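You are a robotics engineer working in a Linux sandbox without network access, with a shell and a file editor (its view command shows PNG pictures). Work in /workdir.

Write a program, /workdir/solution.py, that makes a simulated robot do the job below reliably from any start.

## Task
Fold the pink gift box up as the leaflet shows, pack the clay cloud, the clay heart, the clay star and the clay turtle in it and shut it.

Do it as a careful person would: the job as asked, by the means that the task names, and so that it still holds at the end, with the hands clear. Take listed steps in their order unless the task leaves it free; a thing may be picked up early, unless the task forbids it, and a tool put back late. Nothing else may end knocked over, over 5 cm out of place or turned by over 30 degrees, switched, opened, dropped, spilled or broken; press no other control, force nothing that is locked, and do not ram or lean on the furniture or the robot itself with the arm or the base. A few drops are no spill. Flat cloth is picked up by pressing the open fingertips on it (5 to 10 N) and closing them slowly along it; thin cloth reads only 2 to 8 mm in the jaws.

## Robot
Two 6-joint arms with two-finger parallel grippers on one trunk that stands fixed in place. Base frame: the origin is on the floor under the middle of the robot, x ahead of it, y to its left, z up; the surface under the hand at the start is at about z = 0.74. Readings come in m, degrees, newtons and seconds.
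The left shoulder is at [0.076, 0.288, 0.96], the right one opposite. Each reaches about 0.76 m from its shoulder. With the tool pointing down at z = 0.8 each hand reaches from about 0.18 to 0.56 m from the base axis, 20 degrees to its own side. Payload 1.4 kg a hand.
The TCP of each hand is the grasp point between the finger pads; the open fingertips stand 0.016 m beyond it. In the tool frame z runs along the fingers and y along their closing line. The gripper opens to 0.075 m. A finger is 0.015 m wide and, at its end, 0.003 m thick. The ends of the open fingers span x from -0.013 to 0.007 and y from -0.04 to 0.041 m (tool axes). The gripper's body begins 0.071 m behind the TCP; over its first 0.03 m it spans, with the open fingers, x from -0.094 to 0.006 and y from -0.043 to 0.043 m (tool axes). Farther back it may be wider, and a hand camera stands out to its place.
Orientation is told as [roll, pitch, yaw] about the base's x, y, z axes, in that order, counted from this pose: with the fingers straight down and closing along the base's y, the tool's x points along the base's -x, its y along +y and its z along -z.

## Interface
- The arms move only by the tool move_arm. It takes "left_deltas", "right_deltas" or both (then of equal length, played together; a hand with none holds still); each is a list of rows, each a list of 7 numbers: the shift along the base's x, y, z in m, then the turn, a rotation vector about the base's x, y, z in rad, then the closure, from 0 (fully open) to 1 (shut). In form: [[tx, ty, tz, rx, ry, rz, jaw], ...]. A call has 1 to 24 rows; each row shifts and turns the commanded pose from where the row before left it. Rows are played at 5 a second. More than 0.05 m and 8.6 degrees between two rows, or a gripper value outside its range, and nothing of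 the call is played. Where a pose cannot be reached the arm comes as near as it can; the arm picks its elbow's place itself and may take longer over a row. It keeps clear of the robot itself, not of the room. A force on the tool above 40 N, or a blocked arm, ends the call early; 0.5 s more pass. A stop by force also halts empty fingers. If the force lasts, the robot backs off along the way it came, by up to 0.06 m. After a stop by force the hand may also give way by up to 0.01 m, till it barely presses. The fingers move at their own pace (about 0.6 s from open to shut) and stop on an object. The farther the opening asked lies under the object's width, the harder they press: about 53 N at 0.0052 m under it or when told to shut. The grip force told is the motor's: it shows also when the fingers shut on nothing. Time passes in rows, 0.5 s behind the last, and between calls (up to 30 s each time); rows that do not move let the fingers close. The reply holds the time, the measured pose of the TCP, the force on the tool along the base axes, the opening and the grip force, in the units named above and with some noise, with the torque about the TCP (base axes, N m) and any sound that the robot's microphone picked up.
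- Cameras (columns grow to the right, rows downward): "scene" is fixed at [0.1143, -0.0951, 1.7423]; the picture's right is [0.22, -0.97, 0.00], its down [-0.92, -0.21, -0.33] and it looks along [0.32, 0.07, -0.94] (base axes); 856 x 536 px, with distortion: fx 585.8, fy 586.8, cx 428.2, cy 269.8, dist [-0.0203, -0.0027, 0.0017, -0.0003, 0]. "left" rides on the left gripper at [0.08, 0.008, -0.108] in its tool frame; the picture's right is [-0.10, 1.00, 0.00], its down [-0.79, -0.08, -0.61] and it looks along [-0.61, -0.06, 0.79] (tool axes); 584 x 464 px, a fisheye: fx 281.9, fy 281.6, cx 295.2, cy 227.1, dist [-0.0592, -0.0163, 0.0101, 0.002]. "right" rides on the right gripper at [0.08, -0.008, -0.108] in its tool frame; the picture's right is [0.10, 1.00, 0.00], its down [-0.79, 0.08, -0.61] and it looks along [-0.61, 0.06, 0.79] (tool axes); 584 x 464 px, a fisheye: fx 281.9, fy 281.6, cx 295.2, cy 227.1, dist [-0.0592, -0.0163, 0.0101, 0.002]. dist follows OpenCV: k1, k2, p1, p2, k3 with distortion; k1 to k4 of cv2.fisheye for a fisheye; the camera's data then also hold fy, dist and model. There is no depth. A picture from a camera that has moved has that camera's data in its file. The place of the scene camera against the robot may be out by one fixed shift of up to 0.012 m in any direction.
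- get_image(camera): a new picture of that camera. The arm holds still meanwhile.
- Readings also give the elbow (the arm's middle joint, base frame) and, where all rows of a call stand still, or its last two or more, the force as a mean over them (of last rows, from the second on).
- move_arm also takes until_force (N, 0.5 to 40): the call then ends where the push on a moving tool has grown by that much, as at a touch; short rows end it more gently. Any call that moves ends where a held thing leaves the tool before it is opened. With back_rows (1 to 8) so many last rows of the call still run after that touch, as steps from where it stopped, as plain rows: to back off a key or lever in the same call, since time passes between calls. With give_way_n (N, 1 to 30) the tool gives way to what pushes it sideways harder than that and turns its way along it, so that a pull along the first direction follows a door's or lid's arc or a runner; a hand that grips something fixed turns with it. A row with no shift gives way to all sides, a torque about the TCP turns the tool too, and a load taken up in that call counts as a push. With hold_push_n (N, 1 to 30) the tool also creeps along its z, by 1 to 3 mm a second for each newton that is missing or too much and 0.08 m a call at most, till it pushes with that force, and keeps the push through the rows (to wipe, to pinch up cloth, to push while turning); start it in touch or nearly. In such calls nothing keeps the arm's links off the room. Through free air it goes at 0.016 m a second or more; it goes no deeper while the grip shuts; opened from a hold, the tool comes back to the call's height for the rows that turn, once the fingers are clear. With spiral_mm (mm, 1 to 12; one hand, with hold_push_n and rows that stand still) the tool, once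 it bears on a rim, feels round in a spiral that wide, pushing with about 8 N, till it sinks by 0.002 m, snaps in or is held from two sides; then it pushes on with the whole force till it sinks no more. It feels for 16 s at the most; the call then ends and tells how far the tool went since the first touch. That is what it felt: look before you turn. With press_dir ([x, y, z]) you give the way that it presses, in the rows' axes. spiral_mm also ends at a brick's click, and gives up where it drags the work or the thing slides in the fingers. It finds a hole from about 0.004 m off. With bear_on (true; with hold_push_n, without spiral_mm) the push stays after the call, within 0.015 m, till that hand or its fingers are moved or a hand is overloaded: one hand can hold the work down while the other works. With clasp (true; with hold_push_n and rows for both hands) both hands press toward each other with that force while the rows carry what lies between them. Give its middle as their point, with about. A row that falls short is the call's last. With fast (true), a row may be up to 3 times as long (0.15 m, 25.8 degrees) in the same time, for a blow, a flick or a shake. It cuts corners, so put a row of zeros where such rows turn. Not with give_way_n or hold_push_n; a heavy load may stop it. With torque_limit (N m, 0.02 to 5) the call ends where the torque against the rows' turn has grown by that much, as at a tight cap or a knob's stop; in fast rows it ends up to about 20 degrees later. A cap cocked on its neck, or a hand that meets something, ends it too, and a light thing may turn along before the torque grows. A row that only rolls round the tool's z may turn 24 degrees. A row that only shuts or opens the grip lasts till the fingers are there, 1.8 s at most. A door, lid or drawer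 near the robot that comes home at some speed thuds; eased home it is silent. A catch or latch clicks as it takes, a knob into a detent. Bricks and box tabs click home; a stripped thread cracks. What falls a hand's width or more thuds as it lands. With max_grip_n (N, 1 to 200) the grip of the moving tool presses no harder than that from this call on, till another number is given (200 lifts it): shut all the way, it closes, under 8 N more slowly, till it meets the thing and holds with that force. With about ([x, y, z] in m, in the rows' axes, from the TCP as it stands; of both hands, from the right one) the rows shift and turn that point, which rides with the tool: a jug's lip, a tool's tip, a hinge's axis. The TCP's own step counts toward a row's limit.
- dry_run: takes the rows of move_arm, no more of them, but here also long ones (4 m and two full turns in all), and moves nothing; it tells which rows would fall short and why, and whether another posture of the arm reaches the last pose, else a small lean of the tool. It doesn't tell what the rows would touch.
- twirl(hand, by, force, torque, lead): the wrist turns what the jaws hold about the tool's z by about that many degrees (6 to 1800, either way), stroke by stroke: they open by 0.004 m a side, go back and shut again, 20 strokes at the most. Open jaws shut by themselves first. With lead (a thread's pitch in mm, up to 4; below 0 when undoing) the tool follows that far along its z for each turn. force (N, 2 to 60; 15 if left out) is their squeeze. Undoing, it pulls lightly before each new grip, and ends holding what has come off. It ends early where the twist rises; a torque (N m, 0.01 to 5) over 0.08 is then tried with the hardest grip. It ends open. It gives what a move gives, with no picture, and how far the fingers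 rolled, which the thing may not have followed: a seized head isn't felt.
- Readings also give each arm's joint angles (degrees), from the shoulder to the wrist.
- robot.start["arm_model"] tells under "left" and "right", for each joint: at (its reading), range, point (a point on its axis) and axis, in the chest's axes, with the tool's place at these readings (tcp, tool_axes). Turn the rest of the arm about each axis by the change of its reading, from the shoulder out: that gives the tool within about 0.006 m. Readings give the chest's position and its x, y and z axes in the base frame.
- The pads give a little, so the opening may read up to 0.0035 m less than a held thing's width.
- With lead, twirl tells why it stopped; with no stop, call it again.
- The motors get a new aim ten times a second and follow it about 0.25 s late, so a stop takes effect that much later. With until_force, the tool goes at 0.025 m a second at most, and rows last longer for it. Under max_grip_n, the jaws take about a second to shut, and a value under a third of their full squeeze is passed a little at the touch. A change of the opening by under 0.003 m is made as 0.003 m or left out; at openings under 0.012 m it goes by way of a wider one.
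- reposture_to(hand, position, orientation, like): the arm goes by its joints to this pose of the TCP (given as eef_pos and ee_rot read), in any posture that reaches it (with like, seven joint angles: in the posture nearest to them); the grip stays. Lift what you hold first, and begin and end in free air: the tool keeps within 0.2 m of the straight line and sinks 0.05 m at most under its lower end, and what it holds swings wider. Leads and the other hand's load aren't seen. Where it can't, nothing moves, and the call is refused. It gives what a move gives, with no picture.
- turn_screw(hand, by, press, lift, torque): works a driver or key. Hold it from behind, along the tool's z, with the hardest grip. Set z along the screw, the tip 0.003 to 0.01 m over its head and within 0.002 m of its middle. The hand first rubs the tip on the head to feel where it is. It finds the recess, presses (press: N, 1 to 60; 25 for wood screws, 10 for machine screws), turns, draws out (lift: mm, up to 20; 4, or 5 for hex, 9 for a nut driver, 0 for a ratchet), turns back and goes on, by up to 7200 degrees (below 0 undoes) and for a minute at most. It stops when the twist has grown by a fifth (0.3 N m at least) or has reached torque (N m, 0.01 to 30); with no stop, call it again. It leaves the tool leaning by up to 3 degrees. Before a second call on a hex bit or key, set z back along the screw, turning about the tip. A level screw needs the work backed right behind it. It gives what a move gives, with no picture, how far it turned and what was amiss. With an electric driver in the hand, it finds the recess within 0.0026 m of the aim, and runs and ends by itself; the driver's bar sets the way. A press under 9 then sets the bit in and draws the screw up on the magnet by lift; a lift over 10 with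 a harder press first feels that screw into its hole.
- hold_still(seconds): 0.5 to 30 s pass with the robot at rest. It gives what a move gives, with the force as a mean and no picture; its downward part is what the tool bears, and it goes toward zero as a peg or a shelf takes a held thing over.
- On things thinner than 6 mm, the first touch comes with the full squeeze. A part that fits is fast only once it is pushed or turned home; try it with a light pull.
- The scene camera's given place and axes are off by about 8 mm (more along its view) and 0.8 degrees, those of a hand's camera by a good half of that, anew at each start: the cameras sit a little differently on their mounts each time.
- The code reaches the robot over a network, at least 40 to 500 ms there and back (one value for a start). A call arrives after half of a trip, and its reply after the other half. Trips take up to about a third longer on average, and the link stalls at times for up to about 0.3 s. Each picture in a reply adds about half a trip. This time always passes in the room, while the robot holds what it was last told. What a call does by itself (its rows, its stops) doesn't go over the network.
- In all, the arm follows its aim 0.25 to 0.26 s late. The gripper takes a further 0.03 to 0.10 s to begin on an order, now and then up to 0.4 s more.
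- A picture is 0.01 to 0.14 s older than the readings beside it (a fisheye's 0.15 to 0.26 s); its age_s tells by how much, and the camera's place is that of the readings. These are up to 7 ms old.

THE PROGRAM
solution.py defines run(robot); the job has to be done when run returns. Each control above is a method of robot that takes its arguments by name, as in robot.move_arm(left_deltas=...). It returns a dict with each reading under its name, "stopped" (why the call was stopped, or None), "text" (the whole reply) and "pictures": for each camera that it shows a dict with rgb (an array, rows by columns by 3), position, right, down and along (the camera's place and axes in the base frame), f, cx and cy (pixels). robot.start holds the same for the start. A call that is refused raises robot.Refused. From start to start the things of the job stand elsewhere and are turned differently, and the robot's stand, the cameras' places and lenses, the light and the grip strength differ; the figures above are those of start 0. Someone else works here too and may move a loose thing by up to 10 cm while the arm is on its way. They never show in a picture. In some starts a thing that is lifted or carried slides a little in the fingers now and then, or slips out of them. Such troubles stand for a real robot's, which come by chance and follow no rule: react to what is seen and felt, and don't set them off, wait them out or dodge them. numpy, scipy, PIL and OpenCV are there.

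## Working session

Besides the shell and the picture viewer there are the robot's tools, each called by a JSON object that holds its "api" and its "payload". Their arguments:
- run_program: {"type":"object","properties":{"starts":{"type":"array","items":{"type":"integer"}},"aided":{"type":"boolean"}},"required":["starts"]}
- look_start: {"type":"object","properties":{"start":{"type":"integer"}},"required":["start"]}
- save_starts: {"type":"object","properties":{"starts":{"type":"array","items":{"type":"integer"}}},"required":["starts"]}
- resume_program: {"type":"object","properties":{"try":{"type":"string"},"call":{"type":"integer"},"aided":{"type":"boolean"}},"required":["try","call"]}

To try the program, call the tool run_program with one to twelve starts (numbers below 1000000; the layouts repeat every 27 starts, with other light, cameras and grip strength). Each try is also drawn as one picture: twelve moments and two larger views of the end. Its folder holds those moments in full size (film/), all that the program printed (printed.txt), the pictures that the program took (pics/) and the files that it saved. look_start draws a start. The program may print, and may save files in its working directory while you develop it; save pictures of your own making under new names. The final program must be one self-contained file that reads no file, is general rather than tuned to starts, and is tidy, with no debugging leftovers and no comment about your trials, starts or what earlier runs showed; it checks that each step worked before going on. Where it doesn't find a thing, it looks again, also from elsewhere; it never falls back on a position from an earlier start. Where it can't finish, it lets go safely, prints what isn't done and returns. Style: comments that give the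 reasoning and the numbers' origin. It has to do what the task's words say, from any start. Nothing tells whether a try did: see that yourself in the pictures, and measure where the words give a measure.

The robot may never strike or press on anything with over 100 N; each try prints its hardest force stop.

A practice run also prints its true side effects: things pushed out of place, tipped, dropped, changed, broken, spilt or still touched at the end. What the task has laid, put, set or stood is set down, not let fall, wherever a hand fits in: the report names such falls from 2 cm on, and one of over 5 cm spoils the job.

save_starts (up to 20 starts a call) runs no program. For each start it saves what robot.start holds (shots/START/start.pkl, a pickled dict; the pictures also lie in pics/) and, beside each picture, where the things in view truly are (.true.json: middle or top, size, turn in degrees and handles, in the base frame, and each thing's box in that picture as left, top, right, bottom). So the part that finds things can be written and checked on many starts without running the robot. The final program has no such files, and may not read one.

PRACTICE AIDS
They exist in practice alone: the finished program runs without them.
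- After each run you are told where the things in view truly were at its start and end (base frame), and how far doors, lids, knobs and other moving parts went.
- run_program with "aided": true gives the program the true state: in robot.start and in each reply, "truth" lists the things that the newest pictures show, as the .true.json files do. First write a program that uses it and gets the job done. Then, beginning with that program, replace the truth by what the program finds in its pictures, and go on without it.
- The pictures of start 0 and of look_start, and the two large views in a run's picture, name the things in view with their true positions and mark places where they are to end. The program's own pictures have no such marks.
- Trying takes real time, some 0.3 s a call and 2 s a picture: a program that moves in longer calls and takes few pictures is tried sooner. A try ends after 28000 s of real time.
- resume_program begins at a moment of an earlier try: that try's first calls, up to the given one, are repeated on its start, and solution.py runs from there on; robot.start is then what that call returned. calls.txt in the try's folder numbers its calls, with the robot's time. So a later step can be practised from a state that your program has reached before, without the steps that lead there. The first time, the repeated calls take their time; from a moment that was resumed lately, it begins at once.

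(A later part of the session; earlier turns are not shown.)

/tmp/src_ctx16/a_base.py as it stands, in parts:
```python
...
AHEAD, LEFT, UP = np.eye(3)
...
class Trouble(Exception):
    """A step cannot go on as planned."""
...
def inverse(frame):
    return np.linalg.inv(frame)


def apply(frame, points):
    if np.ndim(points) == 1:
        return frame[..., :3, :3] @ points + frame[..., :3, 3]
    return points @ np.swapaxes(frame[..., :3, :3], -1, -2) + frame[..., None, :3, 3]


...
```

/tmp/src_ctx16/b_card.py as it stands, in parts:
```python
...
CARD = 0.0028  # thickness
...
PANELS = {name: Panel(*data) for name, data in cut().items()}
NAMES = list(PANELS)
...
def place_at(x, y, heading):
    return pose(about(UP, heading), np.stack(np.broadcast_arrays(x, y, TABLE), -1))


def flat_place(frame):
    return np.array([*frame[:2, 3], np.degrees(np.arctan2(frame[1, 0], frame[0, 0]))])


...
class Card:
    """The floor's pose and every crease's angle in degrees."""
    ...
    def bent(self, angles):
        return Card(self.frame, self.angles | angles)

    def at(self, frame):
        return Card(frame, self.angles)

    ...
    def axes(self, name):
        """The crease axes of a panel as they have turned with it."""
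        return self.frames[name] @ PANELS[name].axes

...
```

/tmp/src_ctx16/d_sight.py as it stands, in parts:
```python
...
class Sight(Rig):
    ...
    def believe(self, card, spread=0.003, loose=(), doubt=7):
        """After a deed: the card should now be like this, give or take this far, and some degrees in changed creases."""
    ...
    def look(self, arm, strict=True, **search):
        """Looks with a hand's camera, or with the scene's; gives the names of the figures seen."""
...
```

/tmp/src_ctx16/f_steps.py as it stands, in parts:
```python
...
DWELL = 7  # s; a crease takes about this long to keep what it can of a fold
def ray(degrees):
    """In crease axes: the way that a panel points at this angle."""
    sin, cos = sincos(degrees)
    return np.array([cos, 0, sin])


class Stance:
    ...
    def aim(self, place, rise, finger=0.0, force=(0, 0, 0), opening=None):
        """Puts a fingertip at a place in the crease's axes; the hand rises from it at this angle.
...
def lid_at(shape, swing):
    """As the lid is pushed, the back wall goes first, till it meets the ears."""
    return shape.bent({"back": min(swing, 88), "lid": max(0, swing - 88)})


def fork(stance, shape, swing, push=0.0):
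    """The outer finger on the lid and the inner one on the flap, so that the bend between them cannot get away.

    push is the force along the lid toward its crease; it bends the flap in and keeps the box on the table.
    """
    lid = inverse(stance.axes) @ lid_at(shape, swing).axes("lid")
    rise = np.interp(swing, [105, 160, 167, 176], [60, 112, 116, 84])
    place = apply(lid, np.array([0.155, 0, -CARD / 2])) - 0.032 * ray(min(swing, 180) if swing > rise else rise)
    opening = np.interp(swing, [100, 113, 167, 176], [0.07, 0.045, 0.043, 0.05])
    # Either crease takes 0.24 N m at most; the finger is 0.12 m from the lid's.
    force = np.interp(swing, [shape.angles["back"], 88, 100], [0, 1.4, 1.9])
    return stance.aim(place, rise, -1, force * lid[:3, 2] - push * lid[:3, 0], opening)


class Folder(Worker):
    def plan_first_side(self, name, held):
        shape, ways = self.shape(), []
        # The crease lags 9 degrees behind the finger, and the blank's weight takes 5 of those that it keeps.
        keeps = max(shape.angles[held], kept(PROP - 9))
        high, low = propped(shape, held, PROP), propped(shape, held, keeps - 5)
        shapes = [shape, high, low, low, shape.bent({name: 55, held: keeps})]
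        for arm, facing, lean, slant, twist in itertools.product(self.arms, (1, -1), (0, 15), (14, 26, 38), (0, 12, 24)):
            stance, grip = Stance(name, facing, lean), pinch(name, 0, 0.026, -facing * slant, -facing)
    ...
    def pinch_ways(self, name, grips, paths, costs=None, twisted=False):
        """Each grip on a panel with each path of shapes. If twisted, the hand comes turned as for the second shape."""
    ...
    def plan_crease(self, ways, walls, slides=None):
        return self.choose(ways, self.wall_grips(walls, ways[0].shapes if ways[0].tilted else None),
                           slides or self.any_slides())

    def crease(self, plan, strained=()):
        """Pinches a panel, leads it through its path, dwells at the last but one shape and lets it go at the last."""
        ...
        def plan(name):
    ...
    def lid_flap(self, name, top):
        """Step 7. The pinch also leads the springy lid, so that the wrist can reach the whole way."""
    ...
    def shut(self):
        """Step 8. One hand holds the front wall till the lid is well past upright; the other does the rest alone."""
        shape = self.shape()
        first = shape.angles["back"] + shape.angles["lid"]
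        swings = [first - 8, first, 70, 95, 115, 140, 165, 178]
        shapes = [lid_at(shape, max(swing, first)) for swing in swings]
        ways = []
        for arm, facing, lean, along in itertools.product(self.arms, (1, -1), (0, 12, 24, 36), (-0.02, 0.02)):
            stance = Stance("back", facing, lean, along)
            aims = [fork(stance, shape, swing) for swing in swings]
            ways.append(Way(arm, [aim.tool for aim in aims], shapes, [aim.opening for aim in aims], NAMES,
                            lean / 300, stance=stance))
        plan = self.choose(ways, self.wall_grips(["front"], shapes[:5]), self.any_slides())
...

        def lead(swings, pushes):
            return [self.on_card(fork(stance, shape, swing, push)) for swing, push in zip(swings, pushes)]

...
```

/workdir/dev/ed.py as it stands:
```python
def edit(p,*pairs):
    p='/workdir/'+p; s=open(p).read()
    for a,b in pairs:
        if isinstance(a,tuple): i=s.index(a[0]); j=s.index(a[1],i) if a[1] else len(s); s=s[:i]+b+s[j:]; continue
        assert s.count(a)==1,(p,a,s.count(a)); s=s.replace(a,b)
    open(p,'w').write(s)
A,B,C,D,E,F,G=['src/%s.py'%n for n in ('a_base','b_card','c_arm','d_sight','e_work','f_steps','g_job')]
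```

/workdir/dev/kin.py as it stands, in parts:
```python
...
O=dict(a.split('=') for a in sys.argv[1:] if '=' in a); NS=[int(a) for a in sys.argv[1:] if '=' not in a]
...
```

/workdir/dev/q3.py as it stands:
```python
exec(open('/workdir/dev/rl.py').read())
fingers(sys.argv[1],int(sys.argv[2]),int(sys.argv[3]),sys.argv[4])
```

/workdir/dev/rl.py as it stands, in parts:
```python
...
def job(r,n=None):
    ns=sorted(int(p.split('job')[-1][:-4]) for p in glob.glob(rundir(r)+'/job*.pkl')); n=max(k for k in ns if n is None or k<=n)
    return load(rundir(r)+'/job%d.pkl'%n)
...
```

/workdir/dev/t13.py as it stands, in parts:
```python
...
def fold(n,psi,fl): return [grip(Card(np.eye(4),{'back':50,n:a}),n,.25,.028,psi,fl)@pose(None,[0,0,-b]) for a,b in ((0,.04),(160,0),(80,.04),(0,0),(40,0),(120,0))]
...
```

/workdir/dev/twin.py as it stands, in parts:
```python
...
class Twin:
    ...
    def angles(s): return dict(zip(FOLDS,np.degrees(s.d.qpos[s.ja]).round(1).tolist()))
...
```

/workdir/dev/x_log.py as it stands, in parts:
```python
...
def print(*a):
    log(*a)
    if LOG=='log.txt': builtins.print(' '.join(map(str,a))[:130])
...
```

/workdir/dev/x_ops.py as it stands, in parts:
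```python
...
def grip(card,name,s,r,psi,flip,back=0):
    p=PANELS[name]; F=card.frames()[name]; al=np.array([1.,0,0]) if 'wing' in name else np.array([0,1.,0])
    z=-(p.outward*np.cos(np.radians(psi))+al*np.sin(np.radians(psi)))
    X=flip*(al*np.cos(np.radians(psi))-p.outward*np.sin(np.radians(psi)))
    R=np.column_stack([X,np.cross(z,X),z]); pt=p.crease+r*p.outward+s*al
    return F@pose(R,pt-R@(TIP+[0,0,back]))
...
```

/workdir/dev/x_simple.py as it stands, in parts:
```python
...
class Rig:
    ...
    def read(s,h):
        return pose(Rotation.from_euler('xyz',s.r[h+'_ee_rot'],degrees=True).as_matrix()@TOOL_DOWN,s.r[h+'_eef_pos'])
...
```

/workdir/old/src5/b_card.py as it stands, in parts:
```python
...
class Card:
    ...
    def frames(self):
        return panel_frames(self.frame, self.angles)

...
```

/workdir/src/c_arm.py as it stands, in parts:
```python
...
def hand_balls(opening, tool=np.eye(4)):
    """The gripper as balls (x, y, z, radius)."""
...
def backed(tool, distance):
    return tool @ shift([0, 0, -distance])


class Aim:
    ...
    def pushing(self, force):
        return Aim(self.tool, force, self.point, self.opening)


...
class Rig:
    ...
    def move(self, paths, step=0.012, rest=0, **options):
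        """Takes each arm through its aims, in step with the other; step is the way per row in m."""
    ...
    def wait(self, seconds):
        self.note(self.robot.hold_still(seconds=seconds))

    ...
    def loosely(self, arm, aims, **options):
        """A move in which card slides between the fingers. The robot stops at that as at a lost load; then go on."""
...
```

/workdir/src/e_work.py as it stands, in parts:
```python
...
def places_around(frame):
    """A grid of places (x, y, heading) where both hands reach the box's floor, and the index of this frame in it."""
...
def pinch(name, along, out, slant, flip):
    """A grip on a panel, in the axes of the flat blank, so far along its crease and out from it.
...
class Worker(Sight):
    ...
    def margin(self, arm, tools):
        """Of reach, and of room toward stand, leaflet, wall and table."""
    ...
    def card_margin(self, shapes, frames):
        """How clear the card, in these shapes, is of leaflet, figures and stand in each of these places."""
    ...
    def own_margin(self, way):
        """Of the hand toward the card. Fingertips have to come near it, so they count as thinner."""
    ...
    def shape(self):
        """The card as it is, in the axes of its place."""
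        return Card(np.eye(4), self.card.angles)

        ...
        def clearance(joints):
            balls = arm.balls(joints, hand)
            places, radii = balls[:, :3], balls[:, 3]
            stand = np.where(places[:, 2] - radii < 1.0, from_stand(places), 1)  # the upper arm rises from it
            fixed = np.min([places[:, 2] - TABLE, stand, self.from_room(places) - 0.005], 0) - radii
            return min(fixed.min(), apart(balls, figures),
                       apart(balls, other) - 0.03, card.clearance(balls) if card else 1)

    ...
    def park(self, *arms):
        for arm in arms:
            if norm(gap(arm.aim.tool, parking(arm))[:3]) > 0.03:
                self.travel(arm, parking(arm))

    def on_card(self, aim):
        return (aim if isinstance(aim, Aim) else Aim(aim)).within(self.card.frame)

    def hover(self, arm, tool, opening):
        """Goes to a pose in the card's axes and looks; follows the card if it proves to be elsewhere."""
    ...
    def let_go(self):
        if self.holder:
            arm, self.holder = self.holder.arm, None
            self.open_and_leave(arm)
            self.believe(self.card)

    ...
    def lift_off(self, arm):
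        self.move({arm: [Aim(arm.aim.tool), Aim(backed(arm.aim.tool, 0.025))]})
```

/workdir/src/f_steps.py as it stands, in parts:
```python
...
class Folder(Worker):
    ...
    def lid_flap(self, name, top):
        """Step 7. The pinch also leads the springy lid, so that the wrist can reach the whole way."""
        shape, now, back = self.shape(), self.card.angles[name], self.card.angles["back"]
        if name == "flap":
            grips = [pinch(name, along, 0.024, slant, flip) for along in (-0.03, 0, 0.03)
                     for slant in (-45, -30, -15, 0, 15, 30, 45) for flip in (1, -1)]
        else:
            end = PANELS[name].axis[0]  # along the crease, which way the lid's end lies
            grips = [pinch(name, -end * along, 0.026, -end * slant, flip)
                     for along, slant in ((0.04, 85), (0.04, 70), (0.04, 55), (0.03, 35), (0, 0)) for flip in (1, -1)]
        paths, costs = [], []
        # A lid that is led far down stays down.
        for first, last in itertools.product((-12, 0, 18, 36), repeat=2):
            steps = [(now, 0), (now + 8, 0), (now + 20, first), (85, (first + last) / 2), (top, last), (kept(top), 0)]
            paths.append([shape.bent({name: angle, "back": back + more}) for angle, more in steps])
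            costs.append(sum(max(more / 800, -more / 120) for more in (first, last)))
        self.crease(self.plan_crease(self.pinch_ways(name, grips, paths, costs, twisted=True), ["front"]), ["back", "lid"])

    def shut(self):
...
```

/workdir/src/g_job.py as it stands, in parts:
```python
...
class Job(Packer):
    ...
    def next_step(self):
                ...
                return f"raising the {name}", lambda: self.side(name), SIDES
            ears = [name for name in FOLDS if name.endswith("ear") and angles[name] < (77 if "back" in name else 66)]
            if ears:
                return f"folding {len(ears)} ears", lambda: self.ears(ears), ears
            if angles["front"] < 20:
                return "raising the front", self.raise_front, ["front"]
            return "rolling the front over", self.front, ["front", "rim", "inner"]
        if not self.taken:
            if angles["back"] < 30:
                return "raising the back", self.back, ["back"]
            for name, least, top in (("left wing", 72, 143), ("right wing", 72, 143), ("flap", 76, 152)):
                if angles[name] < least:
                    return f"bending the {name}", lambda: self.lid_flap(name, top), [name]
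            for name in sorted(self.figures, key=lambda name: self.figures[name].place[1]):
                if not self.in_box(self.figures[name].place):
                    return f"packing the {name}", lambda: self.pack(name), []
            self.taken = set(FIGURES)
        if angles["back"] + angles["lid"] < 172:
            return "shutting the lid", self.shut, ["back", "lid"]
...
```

View /workdir/runs/060_start5/film.png

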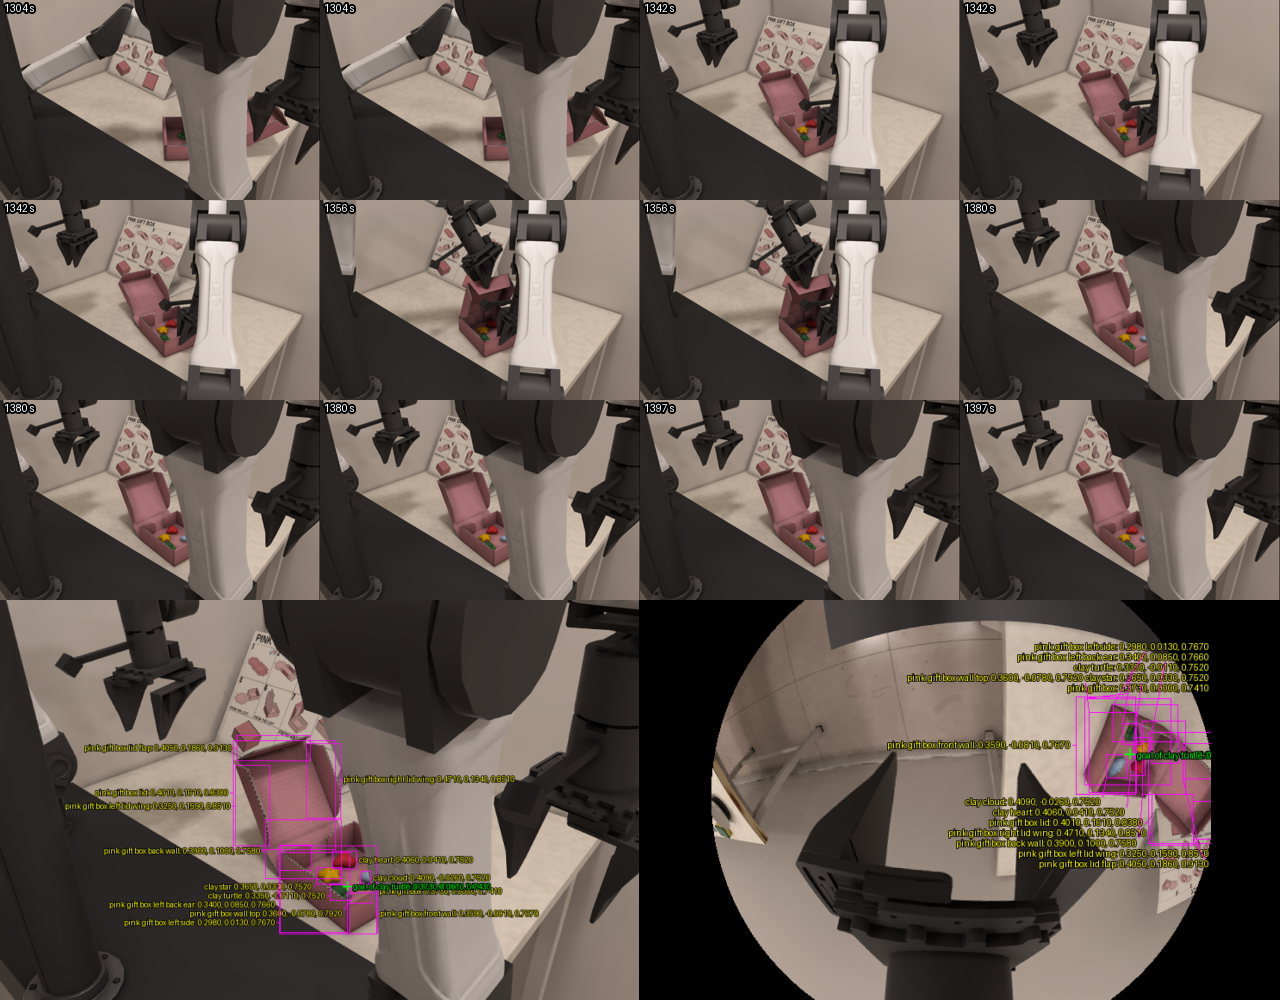

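```bash
cd /workdir; cat > /tmp/e.py <<'E'
exec(open('/workdir/dev/ed.py').read())
edit(F,(("def fork(stance","class Folder(Worker)"),'''# Shutting the lid with open jaws as a fork over the bend between lid and flap: the swing of back and lid together, how
# the hand rises, how far from the bend the outer fingertip is (mm), the opening (mm), and the push along the lid (N).
# From 112 degrees on nothing holds the box but the table's friction. The fork then wedges the flap in by some
# 35 degrees, and the push that this takes turns the whole force downward. The flap is 18 degrees in as it enters.
FORK = np.array([(98, 60, 38, 70, 0), (112, 66, 42, 36, 4), (140, 93, 43, 39, 3), (158, 111, 43, 44, 2.2),
                 (166, 116, 40, 43, 2), (171, 104, 36, 45, 0.5), (176, 84, 32, 50, 0)])


def fork(stance, shape, swing):
    rise, out, opening, push = (np.interp(swing, FORK[:, 0], column) for column in FORK.T[1:])
    lid = inverse(stance.axes) @ lid_at(shape, swing).axes("lid")
    place = apply(lid, np.array([0.1535, 0, -CARD / 2])) - out / 1000 * ray(max(swing, rise))
    # Either crease takes 0.26 N m at most; the finger is 0.12 m from the lid's.
    force = np.interp(swing, [shape.angles["back"], 88, 100], [0, 1.5, 2.2])
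    return stance.aim(place, rise, -1, force * lid[:3, 2] - push * lid[:3, 0], opening / 1000)


'''))
s=open(F).read(); i=s.index("        def lead(swings, pushes):")
s=s[:i]+'''        def lead(*swings):
            for swing in swings:
                self.loosely(arm, self.on_card(fork(stance, shape, swing)), step=0.008)

        self.move({self.holder.arm: self.holder.arm.aim.pushing(-3 * UP)})
        self.hover(arm, backed(plan.way.tools[0], 0.02), 0.07)
        self.move({arm: [self.on_card(fork(stance, shape, swing)) for swing in np.linspace(first - 8, 98, 10)]})
        lead(105, 112)
        self.believe(lid_at(shape, 112).at(self.card.frame))
        holder = self.holder.arm
        self.let_go()
        self.park(holder)
        lead(119, 126, 133, 140, 146, 152, 158, 162, 166, 171, 176, 179)
        self.loosely(arm, arm.aim.pushing(-7 * UP), rest=2)
        self.loosely(arm, arm.aim.pushing(-14 * UP), rest=2)
        self.wait(DWELL)
        self.lift_off(arm)
        self.believe(lid_at(shape, 178).at(self.card.frame))
        self.look(arm)
'''
s=s.replace("swings = [first - 8, first, 70, 95, 115, 140, 165, 178]","swings = [first - 8, first, 70, 95, 112, 140, 165, 178]")
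open(F,'w').write(s)
E
python /tmp/e.py; sed -n '/^def lid_at/,/^class Folder/p' src/f_steps.py | tail -8; dev/build.sh "GUARD=True; PEEK=True; MOVEPEEK=['shut','lead']; RESUME=[('058_start5',719)]; STOP=lambda s,r,name: len(TROUBLES)>=1 or r.n>730"
```

```text
    lid = inverse(stance.axes) @ lid_at(shape, swing).axes("lid")
    place = apply(lid, np.array([0.1535, 0, -CARD / 2])) - out / 1000 * ray(max(swing, rise))
    # Either crease takes 0.26 N m at most; the finger is 0.12 m from the lid's.
    force = np.interp(swing, [shape.angles["back"], 88, 100], [0, 1.5, 2.2])
    return stance.aim(place, rise, -1, force * lid[:3, 2] - push * lid[:3, 0], opening / 1000)


class Folder(Worker):
```

{"api": "resume_program", "payload": {"try": "058_start5", "call": 719, "aided": true}}

```text
start 5: the program ran to its end; ended at 1397 s after 68 calls; force stops 0; side effects: giftbox lid is still touched; giftbox flap is still touched; picture: runs/061_start5/film.png
truly, at the start (base frame, m): pink gift box middle [0.371, 0.045, 0.741], turned -103.0 degrees; clay cloud middle [0.484, 0.327, 0.749], turned 79.0 degrees; pink gift box inside top [0.373, 0.045, 0.743], turned -103.0 degrees; clay heart middle [0.391, 0.229, 0.749], turned -161.0 degrees; clay star middle [0.471, -0.209, 0.749], turned 44.0 degrees; clay turtle middle [0.549, -0.179, 0.749], turned 47.0 degrees; pink gift box right side middle [0.347, -0.054, 0.741], turned to -0.0 degrees (shut 90.0, open 0.0); pink gift box left side middle [0.394, 0.144, 0.741], turned to -0.0 degrees (shut 90.0, open 0.0); pink gift box left front ear middle [0.29, 0.169, 0.741], turned to -0.0 degrees (shut 90.0, open 0.0); pink gift box right front ear middle [0.243, -0.029, 0.741], turned to -0.0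 degrees (shut 90.0, open 0.0); pink gift box right back ear middle [0.451, -0.079, 0.741], turned to 0.0 degrees (shut 90.0, open 0.0); pink gift box front wall middle [0.267, 0.07, 0.741], turned to -0.0 degrees (shut 90.0, open 0.0); pink gift box wall top middle [0.238, 0.076, 0.741], turned to -0.0 degrees (shut 90.0, open 0.0); pink gift box left back ear middle [0.498, 0.12, 0.741], turned to 0.0 degrees (shut 90.0, open 0.0); pink gift box inner wall middle [0.211, 0.083, 0.741], turned to 0.0 degrees (shut 90.0, open 0.0); pink gift box back wall middle [0.475, 0.02, 0.741], turned to -0.0 degrees (shut 90.0, open 0.0)
truly, at the end (base frame, m): pink gift box middle [0.411, -0.012, 0.741], turned -160.0 degrees; clay cloud middle [0.368, -0.008, 0.752], turned -3.0 degrees; pink gift box inside top [0.411, -0.013, 0.743], turned -160.0 degrees; pink gift box lid middle [0.421, -0.041, 0.85], turned to 40.3 degrees (shut 90.0, open 0.0); pink gift box lid flap middle [0.405, 0.004, 0.887], turned to 145.3 degrees (shut 90.0, open 0.0); pink gift box right lid wing middle [0.346, -0.05, 0.84], turned to 84.5 degrees (shut 90.0, open 0.0); pink gift box left lid wing middle [0.488, 0.001, 0.84], turned to 76.0 degrees (shut 90.0, open 0.0); pink gift box right side middle [0.339, -0.038, 0.767], turned to 89.6 degrees (shut 90.0, open 0.0); pink gift box wall top middle [0.384, 0.062, 0.792], turned to 91.0 degrees (shut 90.0, open 0.0); pink gift box right back ear middle [0.391, -0.1, 0.767], turned to 93.9 degrees (shut 90.0, open 0.0); pink gift box back wall middle [0.438, -0.088, 0.767], turned to 90.7 degrees (shut 90.0, open 0.0); pink gift box inner wall middle [0.385, 0.058, 0.767], turned to 88.2 degrees (shut 90.0, open 0.0); pink gift box right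 front ear middle [0.339, 0.046, 0.767], turned to 89.6 degrees (shut 90.0, open 0.0); pink gift box front wall middle [0.383, 0.065, 0.767], turned to 89.4 degrees (shut 90.0, open 0.0); pink gift box left back ear middle [0.482, -0.067, 0.767], turned to 94.6 degrees (shut 90.0, open 0.0); pink gift box left side middle [0.483, 0.015, 0.767], turned to 89.2 degrees (shut 90.0, open 0.0)
truly, parts that move: pink gift box right side turns from 90 (shut) to 0 (open) degrees: -0 at the start, -0 to 89.8 on the way, 89.6 at the end; pink gift box left side turns from 90 (shut) to 0 (open) degrees: -0 at the start, -0 to 91.5 on the way, 89.2 at the end; pink gift box left front ear turns from 90 (shut) to 0 (open) degrees: -0 at the start, -0 to -0 on the way, -0 at the end; pink gift box right front ear turns from 90 (shut) to 0 (open) degrees: -0 at the start, -0 to 89.6 on the way, 89.6 at the end; pink gift box right back ear turns from 90 (shut) to 0 (open) degrees: 0 at the start, 0 to 93.9 on the way, 93.9 at the end; pink gift box front wall turns from 90 (shut) to 0 (open) degrees: -0 at the start, -0 to 89.5 on the way, 89.4 at the end; pink gift box wall top turns from 90 (shut) to 0 (open) degrees: -0 at the start, -0 to 92.7 on the way, 91 at the end; pink gift box left back ear turns from 90 (shut) to 0 (open) degrees: 0 at the start, 0 to 94.6 on the way, 94.6 at the end
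DEV STOP before shutting the lid
```

```bash
cd /workdir; cat runs/061_start5/log.txt | cut -c1-200; python dev/q3.py 061_start5 744 800 left | cut -c1-220
```

```text
resumed ('058_start5', 719)
  state [  0.404  -0.041 -47.058] front=88 rim=95 inner=86 back=30 flap=91 ls=91 lfe=88 lbe=90 lw=83 rs=89 rfe=85 rbe=90 rw=83
STEP 719 t=0 shutting the lid
   plan  right [  0.42  -0.04 -67.06] score 0.51 ('front', 0.15) 3.1s
   look 724 l ok 158/6 [ 5 -2  0] rfe=90-4
   peek 726 clamp [ 5 -2  0] tilt 0 back=32 front=90 inner=87 lbe=89 ls=92 lw=84 rbe=89 rfe=90 rs=90 rim=92
   look 734 l ok 192/0 [ 5 -3  0] rfe=90-4
   peek 736 clamp [ 5 -3  0] tilt 0 back=31 front=90 inner=88 lbe=89 ls=92 rbe=89 rfe=90 rs=90 rw=84 rim=91
   peek 739 move [ 7 -6  0] tilt 1 back=30 front=90 inner=88 lbe=89 ls=92 rbe=89 rfe=90 rs=90 rw=84 rim=93
   look 743 r ok 174/0 [ 6 -4  0] rfe=90-4
   peek 746 move [ 6 -4  1] tilt 1 flap=90 front=90 inner=88 ls=92 lw=84 lid=7 rfe=90 rs=90 rw=84 rim=93
   peek 748 move [ 7 -5  1] tilt 1 flap=107 front=90 inner=88 ls=92 lw=84 lid=12 rfe=90 rs=90 rw=84 rim=93
   peek 750 move [ 7 -5  1] tilt 0 back=90 flap=138 front=90 inner=88 ls=92 lw=84 lid=18 rfe=90 rs=90 rw=84 rim=92
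   peek 756 move [ 7 -6  1] tilt 0 back=90 flap=139 inner=88 lbe=90 ls=92 lw=84 lid=25 rbe=90 rs=90 rw=84 rim=91
   peek 758 move [ 7 -6  1] tilt 0 back=90 flap=138 inner=88 lbe=90 ls=92 lw=84 lid=31 rbe=90 rs=90 rw=84 rim=91
   peek 760 move [ 7 -7  1] tilt 0 back=90 flap=138 front=90 inner=88 lw=84 lid=34 rbe=90 rfe=90 rs=90 rw=84 rim=91
   peek 762 move [ 8 -7  1] tilt 0 back=90 flap=140 front=90 inner=88 ls=92 lw=84 lid=40 rbe=90 rfe=90 rs=90 rw=84 rim=91
   peek 764 move [ 8 -8  1] tilt 0 back=90 flap=139 front=90 inner=88 ls=92 lw=83 lid=40 rbe=90 rfe=90 rs=90 rw=84 rim=91
   peek 766 move [ 8 -9  1] tilt 0 back=90 flap=134 front=90 inner=88 ls=92 lw=83 lid=40 rbe=90 rfe=90 rs=90 rw=84 rim=91
   peek 768 move [ 8 -9  1] tilt 0 back=90 flap=127 front=90 inner=88 ls=92 lw=82 lid=40 rbe=90 rfe=90 rs=90 rw=84 rim=91
   peek 770 move [ 8 -9  1] tilt 0 back=90 flap=123 front=90 inner=88 ls=92 lw=82 lid=40 rbe=90 rfe=90 rs=90 rw=84 rim=91
   peek 772 move [ 8 -9  1] tilt 0 back=90 flap=117 front=90 inner=88 ls=92 lw=82 lid=40 rbe=90 rfe=90 rs=90 rw=84 rim=91
   peek 774 move [ 8 -9  1] tilt 0 back=90 flap=117 front=90 inner=88 ls=92 lw=82 lid=37 rbe=90 rfe=90 rs=90 rw=84 rim=91
   peek 776 move [  9 -15   1] tilt 0 back=90 flap=143 front=90 inner=88 lw=81 lid=40 rbe=90 rfe=90 rs=90 rw=84 rim=91
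   peek 778 move [  9 -15   1] tilt 0 back=90 flap=143 front=90 inner=88 lw=81 lid=40 rbe=90 rfe=90 rs=90 rw=84 rim=91
   peek 780 move [  9 -15   1] tilt 0 back=90 flap=143 front=90 inner=88 lw=80 lid=40 rbe=90 rfe=90 rs=90 rw=84 rim=91
   peek 782 move [  9 -15   1] tilt 0 back=90 flap=143 front=90 inner=88 lw=80 lid=40 rbe=90 rfe=90 rs=90 rw=84 rim=91
   peek 784 dwell [  9 -15   1] tilt 0 back=91 flap=144 front=89 inner=88 lw=76 lid=41 rbe=94 rfe=90 rs=90 rw=85 rim=91
   look 787 r BAD 17/84 x4 [ 10 -25   2] lid=40+50 flap=145-55 lw=76+6 rim=91+4 rbe=94-4 rfe=90-4 lbe=95-5
   GUARD
   refit 111/6
  state [  0.413  -0.009 -70.004] front=89 rim=91 inner=88 back=90 lid=40 flap=145 ls=89 lfe=88 lbe=95 lw=76 rs=90 rfe=90 rbe=94 rw=84
STEP 787 t=1397 shutting the lid
DEV STOP before shutting the lid
744 shut (-81, -20, 24) (-72, -20, 25) aim (-75, -21, 27) (-75, -21, 27) F [ 0.  0. -3.] [-0.1 -0.5 -3.1] op 8.8 g 52.9
745 shut (-81, -20, 24) (-72, -20, 25) aim (-75, -21, 27) (-75, -21, 27) F [ 0.  0. -3.] [ 1.  -0.5 -5.5] op 8.8 g 52.6
747 loosely (-81, -22, 24) (-73, -21, 24) aim (-75, -23, 27) (-75, -23, 27) F [ 0.  0. -3.] [-0.5 -0.1 -4.5] op 8.8 g 53.3
749 loosely (-80, -21, 24) (-71, -21, 24) aim (-73, -22, 27) (-73, -22, 27) F [ 0.  0. -3.] [-1.8 -1.  -3.3] op 8.8 g 52.5
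751 open_and_leave (-81, -20, 25) (-72, -20, 25) aim (-73, -22, 27) (-73, -22, 27) F [0. 0. 0.] [ 0.3 -0.   2.3] op 8.8 g 53.0
752 jaws (-91, -20, 26) (-61, -19, 26) aim (-88, -22, 27) (-58, -22, 28) F [0. 0. 0.] [ 0.4 -0.1  1.5] op 29.8 g 0.1
753 open_and_leave (-87, -50, 58) (-57, -50, 59) aim (-89, -52, 60) (-59, -52, 61) F [0. 0. 0.] [ 0.9 -1.4  3.1] op 29.8 g 0.1
754 travel (-401, -22, 212) (-372, -28, 212) aim (-402, -24, 210) (-373, -30, 210) F [0. 0. 0.] [-0.8 -1.8 -0.4] op 29.8 g 0.0
755 loosely (-401, -22, 212) (-372, -28, 212) aim (-402, -24, 210) (-373, -30, 210) F [0. 0. 0.] [-1.8 -1.7 -1.3] op 29.8 g 0.1
757 loosely (-400, -23, 212) (-371, -29, 212) aim (-401, -24, 210) (-372, -30, 210) F [0. 0. 0.] [-1.4 -1.3 -1.4] op 29.8 g 0.0
759 loosely (-400, -23, 212) (-371, -29, 212) aim (-401, -24, 210) (-372, -30, 210) F [0. 0. 0.] [-1.1 -1.7 -0.2] op 29.8 g 0.0
761 loosely (-399, -24, 212) (-370, -29, 212) aim (-400, -25, 210) (-371, -31, 210) F [0. 0. 0.] [-1.3 -2.3 -1.1] op 29.8 g 0.0
763 loosely (-399, -23, 212) (-370, -28, 211) aim (-400, -24, 210) (-370, -30, 210) F [0. 0. 0.] [-1.3 -1.7 -1.3] op 29.8 g 0.1
765 loosely (-398, -23, 212) (-369, -29, 211) aim (-399, -24, 210) (-370, -30, 210) F [0. 0. 0.] [-0.9 -0.5 -0.5] op 29.8 g 0.1
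767 loosely (-397, -24, 212) (-368, -29, 211) aim (-398, -25, 210) (-369, -30, 210) F [0. 0. 0.] [-0.3 -1.9 -0.5] op 29.8 g 0.0
769 loosely (-397, -24, 212) (-368, -29, 211) aim (-398, -25, 210) (-369, -30, 210) F [0. 0. 0.] [-1.3 -1.7 -0.2] op 29.8 g 0.1
771 loosely (-397, -24, 211) (-368, -29, 211) aim (-398, -25, 210) (-369, -30, 210) F [0. 0. 0.] [-0.6 -1.3 -0.7] op 29.8 g 0.0
773 loosely (-397, -24, 211) (-368, -29, 211) aim (-398, -25, 210) (-369, -30, 210) F [0. 0. 0.] [-0.6 -0.8 -0.9] op 29.8 g 0.0
775 loosely (-397, -24, 211) (-368, -30, 211) aim (-398, -25, 210) (-369, -30, 210) F [0. 0. 0.] [-1.3 -1.7  0.3] op 29.8 g 0.0
777 loosely (-391, -25, 211) (-362, -31, 211) aim (-392, -26, 210) (-363, -32, 210) F [0. 0. 0.] [-0.8 -0.7 -0.1] op 29.8 g 0.0
779 loosely (-392, -25, 211) (-362, -31, 211) aim (-392, -26, 210) (-363, -32, 210) F [0. 0. 0.] [-0.1 -2.5 -0.8] op 29.8 g 0.0
781 loosely (-392, -25, 211) (-363, -31, 211) aim (-392, -26, 210) (-363, -32, 210) F [0. 0. 0.] [-0.9 -1.3 -0.5] op 29.8 g 0.0
783 wait (-392, -26, 211) (-363, -31, 211) aim (-392, -26, 210) (-363, -32, 210) F [0. 0. 0.] [-0.2 -2.  -0.5] op 29.8 g 0.0
785 lift_off (-392, -26, 211) (-363, -31, 211) aim (-392, -26, 210) (-363, -32, 210) F [0. 0. 0.] [-1.  -1.4 -1.1] op 29.8 g 0.2
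786 wait (-392, -26, 211) (-363, -31, 211) aim (-392, -26, 210) (-363, -32, 210) F [0. 0. 0.] [-1.3 -0.3 -0.3] op 29.8 g 0.2
```

```bash
cd /workdir; cat > /tmp/t.py <<'E'
exec(open('/workdir/dev/rl.py').read())
name='left wing'; end=PANELS[name].axis[0]
for top in (143,152,158,162):
  print('top',top)
  for out in (.026,.032,.037):
    row=[]
    for along,slant in ((.04,100),(.04,85),(.04,70),(.04,55),(.035,40),(.045,70)):
      for flip in (1,-1):
        sh=Card(np.eye(4),{name:top,'back':35,'flap':0})
        tool=sh.frames[name]@pinch(name,-end*along,out,-end*slant,flip)
        b=hand_balls(.003,tool)
        c=[sh.clearance(b,[n for n in NAMES if n!=k]) for k in('lid','flap')]
        row.append('%d%s:%3.0f/%3.0f'%(slant,'+-'[flip<0],c[0]*1e3,c[1]*1e3))
    print('  ',out,' '.join(row))
E
python /tmp/t.py; grep -A8 "wing$" runs/057_start5/log.txt | cut -c1-200 | head -40
```

```text
top 143
   0.026 100+: -5/ -9 100-: -2/-13 85+: -4/-11 85-:  4/ -2 70+: -5/-10 70-:  8/  5 55+: -2/ -8 55-:  8/ 15 40+:  4/ -0 40-:  9/ 24 70+: -3/-10 70-:  8/  9
   0.032 100+: -6/-10 100-:  1/-10 85+: -4/-13 85-:  7/  2 70+: -4/ -8 70-: 11/  9 55+:  2/ -8 55-: 12/ 19 40+:  8/  3 40-: 12/ 27 70+: -2/ -8 70-: 11/ 11
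   0.037 100+: -6/-13 100-:  4/ -7 85+: -5/-11 85-: 10/  5 70+: -1/-10 70-: 14/ 11 55+:  5/ -6 55-: 15/ 22 40+: 11/  6 40-: 15/ 30 70+: -0/-10 70-: 14/ 14
top 152
   0.026 100+: -4/ -8 100-: -3/-11 85+: -5/-13 85-: -1/ -8 70+: -4/-11 70-:  3/ -2 55+: -4/-10 55-:  5/  1 40+: -0/ -6 40-:  5/  9 70+: -3/ -9 70-:  3/  1
   0.032 100+: -5/ -9 100-: -2/-13 85+: -3/-11 85-:  2/ -5 70+: -5/-10 70-:  6/ -1 55+: -2/ -8 55-:  8/  3 40+:  3/ -3 40-:  8/ 12 70+: -3/-10 70-:  6/  4
   0.037 100+: -6/-10 100-: -1/-12 85+: -5/-13 85-:  4/ -3 70+: -4/-10 70-:  8/  1 55+:  0/ -8 55-: 10/  6 40+:  5/ -1 40-: 11/ 14 70+: -2/ -9 70-:  9/  5
top 158
   0.026 100+: -5/ -7 100-: -5/-13 85+: -5/-11 85-: -3/-12 70+: -5/-13 70-: -1/ -8 55+: -4/-11 55-:  2/ -9 40+: -3/-10 40-:  3/ -2 70+: -5/-10 70-: -0/ -5
   0.032 100+: -5/ -8 100-: -3/-13 85+: -5/-13 85-: -1/-10 70+: -5/-12 70-:  1/ -6 55+: -4/-10 55-:  4/ -7 40+: -1/ -8 40-:  5/ -0 70+: -3/-10 70-:  2/ -3
   0.037 100+: -5/ -9 100-: -3/-12 85+: -4/-13 85-:  0/ -8 70+: -5/-10 70-:  3/ -4 55+: -2/-10 55-:  6/ -5 40+:  1/ -7 40-:  7/  2 70+: -3/-10 70-:  4/ -2
top 162
   0.026 100+: -5/ -6 100-: -5/-12 85+: -5/ -9 85-: -5/-13 70+: -5/-13 70-: -4/-12 55+: -4/-12 55-: -2/-16 40+: -5/-13 40-: -5/-10 70+: -5/-13 70-: -3/ -9
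   0.032 100+: -4/ -7 100-: -5/-12 85+: -5/-11 85-: -3/-13 70+: -5/-13 70-: -2/-11 55+: -4/-12 55-:  0/-14 40+: -3/-12 40-: -4/ -8 70+: -5/-11 70-: -1/ -7
   0.037 100+: -5/ -8 100-: -3/-13 85+: -5/-12 85-: -2/-12 70+: -5/-13 70-: -1/-10 55+: -4/-11 55-:  2/-12 40+: -1/-11 40-: -2/ -7 70+: -3/-10 70-:  1/ -6
STEP 510 t=904 bending the left wing
   plan left wing right [   0.44    0.05 -126.11] score 0.82 ('front', 0) 7.4s
   look 517 r ok 134/1 [2 1 0] rim=95-11 inner=86+9
   peek 519 clamp [2 1 0] tilt 0 front=90 inner=86 lbe=89 ls=91 rfe=90 rs=90 rim=95
   peek 524 dwell [3 0 0] tilt 0 front=90 inner=86 ls=91 lw=143 rfe=90 rs=90 rim=95
   look 530 r ok 152/12 [3 4 0] rim=95-10 inner=86+9
  state [   0.437    0.061 -126.997] front=87 rim=85 inner=95 back=34 ls=91 lfe=89 lbe=90 lw=85 rs=91 rfe=88 rbe=91
STEP 530 t=948 bending the right wing
   plan right wing left [  0.52   0.06 153.  ] score 0.65 ('front', 0.15) 6.6s
   look 538 r ok 110/3 [2 2 1] rim=94-10 inner=86+9
   peek 540 clamp [2 2 1] tilt 0 back=35 front=90 inner=86 lbe=89 ls=91 lw=84 rbe=89 rfe=90 rs=90 rim=94
   look 548 r ok 196/5 [ 5 -1  0] lfe=90-4 rim=94-10 inner=86+9
   peek 552 clamp [ 5 -1  0] tilt 0 front=90 inner=86 lbe=89 lfe=90 ls=92 rbe=89 rfe=90 rs=90 rim=94
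   look 557 l BAD 130/40 x4 [1 1 0] tilt 2 lfe=90-4 inner=86+9 rim=95-11
   GUARD
   refit 135/28
```

```bash
cd /workdir; cat dev/kin.py | cut -c1-220
```

```text
"""planner-only run: every move succeeds. kin.py LAYOUT... [stop=word] [v=1]"""
import os; os.environ['OMP_NUM_THREADS']='1'
exec(open('/workdir/dev/rl.py').read()); import json,traceback
exec(open('/workdir/dev/x_truth.py').read().split('\n')[5])
O=dict(a.split('=') for a in sys.argv[1:] if '=' in a); NS=[int(a) for a in sys.argv[1:] if '=' not in a]
def play(s,rows,options):
    s.rows+=len(next(iter(rows.values())))+4
    for a in rows:
        a.joints=a.goal.copy(); a.reading=a.chain.forward(a.joints)[0]
        a.opening=a.wanted_opening or (.035 if 0<len(s.taken)<4 else .0087 if 'front' in [f.name for f in traceback.extract_stack()] else .0023)
    s.heard+='click'
Rig.play=play
def wait(s,t): s.rows+=t*5
Rig.wait=wait
def look(s,arm,strict=True,**k): s.rows+=8; return list(s.figures)
Sight.look=look; Worker.robot_allows=lambda *a: True
def survey(s):
    T={t['name']:t for f in glob.glob(f'/workdir/shots/{N%27}/pics/*.true.json') for t in json.load(open(f))['things']}; b=T['pink gift box']
    rng=np.random.default_rng(N); j=(N>=27)*1.
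    s.state[PLACE]=np.array([*b['centre'][:2],np.radians((b['yaw']+270)%360-180)])+j*rng.normal(size=3)*[.01,.01,.03]; s.card=s.card_of(s.state)
    for a in s.arms: a.offsets=j*rng.normal(size=6)*np.radians([1.5,.8,.8,3,2,3])
    for k in FIGURES:
        t=T['clay '+k]; g=np.stack(np.meshgrid(np.linspace(-1,1,21),np.linspace(-1,1,21),0),-1).reshape(-1,3); g=g[norm(g)<=1]*[.026 if k=='cloud' else .019,.017,0]
        s.figures[k]=Figure(np.array([*t['centre'][:2],.75]),g@about(UP,t['yaw']).T,.002)
    a,b=np.array(LEAF[N%27]).reshape(2,2); d=unit(b-a); A=np.array([[d[1],-d[0]],d]); s.leaflet=A,np.array([A@a-.025,A@b+[.15,.015]])
    s.bounds(np.array([[*a,0],[*b,0]]))
Job.survey=survey
_choose=Worker.choose
def choose(s,*a,**k):
    p=_choose(s,*a,**k); s.last=p; return p
Worker.choose=choose
_next=Job.next_step
def next_step(s):
    st=_next(s)
    if s.name: OUT.append(s.name+(':%.2f'%s.last.score if s.last else '')+('@%.2f,%.2f,%.0f'%tuple(flat_place(s.card.frame)) if O.get('v') and s.last else ''))
    s.last=None; s.name=st and ''.join(w[:2] for w in st[0].split() if w not in('the',))
    return None if st and O.get('stop','#') in st[0] else st
Job.next_step=next_step
def print_(*a): OUT.append('[%s]'%' '.join(map(str,a)).split(': ')[-1])
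_wd=Job.withdraw
def withdraw(s):
    if O.get('why'):
        tb=sys.exc_info()[2]; fr=[f for f,_ in traceback.walk_tb(tb)]; _p(sys.exc_info()[1],[(f.f_code.co_name,f.f_lineno) for f in fr[1:]]); globals()['FR']={f.f_code.co_name:f.f_locals for f in fr}; exec(open(O['why'])
    _wd(s)
Job.withdraw=withdraw
Job.look_round=lambda s: s.park(*s.arms)
_p=print
for N in NS:
    OUT=[]; t=time.time(); print=print_
    S=Job(types.SimpleNamespace(start=start('x_start%d'%N),Refused=KeyError)); S.rows=0; S.name=None
    try: left=S.work()
    except Exception: left=traceback.format_exc()[-600:]
    print=_p; print(N,'LEFT '+left if left else 'ok','%.0fs robot %.0fs'%(time.time()-t,S.rows/5),' '.join(OUT[1:]),flush=True)
```

```bash
cd /workdir; python - <<'E'
s=open('dev/kin.py').read()
s=s.replace("S.rows=0; S.name=None","""S.rows=0; S.name=None
    if 'job' in O: r,n=O['job'].split(':'); R=S.robot; S=job(r,int(n)); S.robot=R; S.rows=0; S.name=None; S.fickle=0; OUT.append('')""")
open('dev/kin.py','w').write(s)
exec(open('/workdir/dev/ed.py').read())
edit(F,("""            grips = [pinch(name, -end * along, 0.026, -end * slant, flip)
                     for along, slant in ((0.04, 85), (0.04, 70), (0.04, 55), (0.03, 35), (0, 0)) for flip in (1, -1)]""",
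"""            grips = [pinch(name, -end * along, 0.031, -end * slant, -end * WF)
                     for along, slant in ((0.038, 80), (0.038, 68), (0.038, 56), (0.036, 44), (0.03, 30), (0.02, 15))]"""),
("""            paths.append([shape.bent({name: angle, "back": back + more}) for angle, more in steps])
""","""            # Deep in a wing's fold the finger's root presses the flat flap back a little.
            paths.append([shape.bent({"flap": shape.angles["flap"] - 11 * (angle == top), name: angle, "back": back + more})
                          for angle, more in steps])
"""))
edit(G,("""("left wing", 72, 143), ("right wing", 72, 143)""","""("left wing", 88, 158), ("right wing", 88, 158)"""))
E
python - <<'E'
exec(open('/workdir/dev/rl.py').read())
for name in('left wing','right wing'):
  end=PANELS[name].axis[0]
  for flip in(1,-1):
    sh=Card(np.eye(4),{name:158}); print(name,end,flip,sh.clearance(hand_balls(.003,sh.frames[name]@pinch(name,-end*.04,.032,-end*55,flip)),[name,'flap'])*1e3)
E
```

```text
left wing 1.0 1 -3.7135702825762436
left wing 1.0 -1 4.081568389784717
right wing -1.0 1 4.081568389784717
right wing -1.0 -1 -3.7135702825762436
```

```bash
cd /workdir; sed -i 's/-end \* slant, -end \* WF)/-end * slant, -end)/' src/f_steps.py; python dev/kin.py 5 job=057_start5:510 stop=pack v=1; python dev/kin.py 5 job=058_start5:719 v=1
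```

```text
5 LEFT bending the right wing 8s robot 65s belewi:-0.02@0.44,-0.01,-136 [no way to reach it] beriwi [no way to reach it] beriwi [no way to reach it] beriwi [no way to reach it] beriwi [no way to reach it] beriwi
5 ok 3s robot 81s shli:0.51@0.42,-0.04,-67
```

```bash
cd /workdir; cat > /tmp/t.py <<'E'
import sys; sys.argv=['x']
exec(open('/workdir/dev/kin.py').read().split('_p=print')[0])
S=job('057_start5',510); S.robot=types.SimpleNamespace(Refused=KeyError); S.rows=0
def pc(s,ways,walls,slides=None):
    places,here=places_around(s.card.frame); fr=place_at(*places.reshape(-1,3).T)[::3]
    room=s.card_margin(ways[0].shapes+ways[-1].shapes,fr); fr=fr[room>.2]
    best={}
    for w in ways:
        om=s.own_margin(w); m=np.ones(len(fr))
        for t in w.tools: m=np.minimum(m,s.margin(w.arm,fr@t))
        key=(w.arm.name,round(np.degrees(np.arcsin(abs(w.grip[0,2])))))
        if key not in best or m.max()-w.cost>best[key][0]: best[key]=(m.max()-w.cost,om,flat_place(fr[m.argmax()]),(m>.3).sum(),[round(x.angles['back']) for x in w.shapes[3:6]])
    for k,v in sorted(best.items()): print(k,'%.2f own %.2f'%v[:2],*v[2:])
    raise Trouble('x')
Folder.plan_crease=pc
for n in('left wing','right wing'):
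    print(n)
    try: S.lid_flap(n,158)
    except Trouble: pass
E
python /tmp/t.py
```

```text
left wing
('left', 15) -0.73 own 0.49 [  0.52   0.07 143.89] 0 [36, 36, 36]
('left', 30) -1.09 own 0.24 [  0.48   0.05 153.89] 0 [54, 45, 36]
('left', 44) -0.92 own 0.18 [ 0.3  -0.11 83.89] 0 [36, 36, 36]
('left', 56) -0.57 own -0.02 [ 0.34 -0.17 83.89] 0 [72, 54, 36]
('left', 68) -0.24 own -0.19 [ 0.34 -0.17 83.89] 0 [54, 45, 36]
('left', 80) -0.76 own -0.12 [ 0.3  -0.17 83.89] 0 [54, 45, 36]
('right', 15) -0.15 own 0.49 [   0.48   -0.13 -176.11] 0 [36, 30, 24]
('right', 30) 0.86 own 0.24 [   0.52   -0.09 -166.11] 6 [36, 36, 36]
('right', 44) 1.00 own 0.18 [   0.54   -0.15 -166.11] 19 [36, 36, 36]
('right', 56) 1.00 own -0.02 [   0.54    0.03 -136.11] 22 [36, 36, 36]
('right', 68) 1.00 own -0.19 [   0.46    0.05 -116.11] 76 [36, 36, 36]
('right', 80) 1.00 own -0.12 [   0.38    0.09 -106.11] 87 [36, 36, 36]
right wing
('left', 15) -0.28 own 0.49 [  0.48   0.03 163.89] 0 [36, 30, 24]
('left', 30) 0.79 own 0.24 [  0.52   0.03 163.89] 8 [36, 36, 36]
('left', 44) 1.00 own 0.18 [  0.54  -0.13 153.89] 25 [36, 36, 36]
('left', 56) 1.00 own -0.02 [  0.54  -0.17 143.89] 14 [36, 36, 36]
('left', 68) 0.98 own -0.19 [  0.48  -0.17 143.89] 34 [36, 45, 54]
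('left', 80) 0.98 own -0.12 [  0.5   -0.17 143.89] 19 [36, 45, 54]
('right', 15) -0.69 own 0.49 [   0.54   -0.13 -146.11] 0 [36, 30, 24]
('right', 30) -0.75 own 0.24 [   0.38   -0.15 -106.11] 0 [36, 36, 36]
('right', 44) -0.30 own 0.18 [   0.46    0.03 -106.11] 0 [54, 45, 36]
('right', 56) -0.12 own -0.02 [   0.54   -0.15 -136.11] 0 [54, 45, 36]
('right', 68) 0.29 own -0.19 [   0.54    0.09 -106.11] 0 [36, 36, 36]
('right', 80) 0.27 own -0.12 [   0.52    0.09 -106.11] 0 [36, 36, 36]
```

```bash
cd /workdir; cat > /tmp/e.py <<'E'
exec(open('/workdir/dev/ed.py').read())
edit(F,("""            grips = [pinch(name, -end * along, 0.031, -end * slant, -end)
                     for along, slant in ((0.038, 80), (0.038, 68), (0.038, 56), (0.036, 44), (0.03, 30), (0.02, 15))]""",
"""            # Only at the wing's outer corner is there room for a finger inside so deep a fold.
            grips = [pinch(name, -end * 0.04, out, -end * slant, -end)
                     for out, slant in ((0.034, 70), (0.033, 62), (0.031, 52), (0.029, 42))]"""),
("""            # Deep in a wing's fold the finger's root presses the flat flap back a little.
            paths.append([shape.bent({"flap": shape.angles["flap"] - 11 * (angle == top), name: angle, "back": back + more})
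                          for angle, more in steps])
""","""            paths.append([shape.bent({name: angle, "back": back + more}) for angle, more in steps])
"""),
("""        self.crease(self.plan_crease(self.pinch_ways(name, grips, paths, costs, twisted=True), ["front"]), ["back", "lid"])
""","""        ways = self.pinch_ways(name, grips, paths, costs, twisted=True)
        for way in ways if name != "flap" else ():
            way.touches = [name, "lid", "flap"]
        self.crease(self.plan_crease(ways, ["front"]), ["back", "lid"])
"""))
edit(G,("""angles["back"] < 30:""","""angles["back"] < 20:"""))
E
python /tmp/e.py;  python dev/kin.py 5 job=057_start5:510 stop=pack v=1; sed -n '/STEP 483/,/STEP 510/p' runs/057_start5/log.txt | cut -c1-200
```

```text
5 LEFT bending the left wing 22s robot 24s [no way to reach it] belewi [no way to reach it] belewi [no way to reach it] belewi [no way to reach it] belewi [no way to reach it] belewi
STEP 483 t=853 raising the back
   plan flap right [  0.46  -0.05 -65.76] score 0.79 ('front', 0.15) 2.9s
   look 488 l ok 162/6 [ 2  0 -1] rim=93-8 inner=86+9
   peek 490 clamp [ 2  0 -1] tilt 0 back=4 front=90 inner=86 lbe=89 ls=91 rbe=90 rfe=90 rs=90 rim=93
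   look 496 r ok 66/0 [ 5 -2  0] tilt 2 rim=95-10 inner=86+10
   peek 499 clamp [ 6 -5  0] tilt 14 front=90 inner=86 lbe=89 ls=91 rfe=90 rs=90 rim=95
   peek 504 dwell [ 6 -4  1] tilt 0 front=90 inner=86 lbe=89 ls=91 lid=11 rfe=90 rs=90 rim=95
   look 510 r ok 65/0 [ 5 -3  0] rim=95-10 inner=86+9
  state [  0.457  -0.046 -66.107] front=87 rim=85 inner=95 back=36 ls=92 lfe=89 lbe=90 rs=89 rfe=89 rbe=91
STEP 510 t=904 bending the left wing
```

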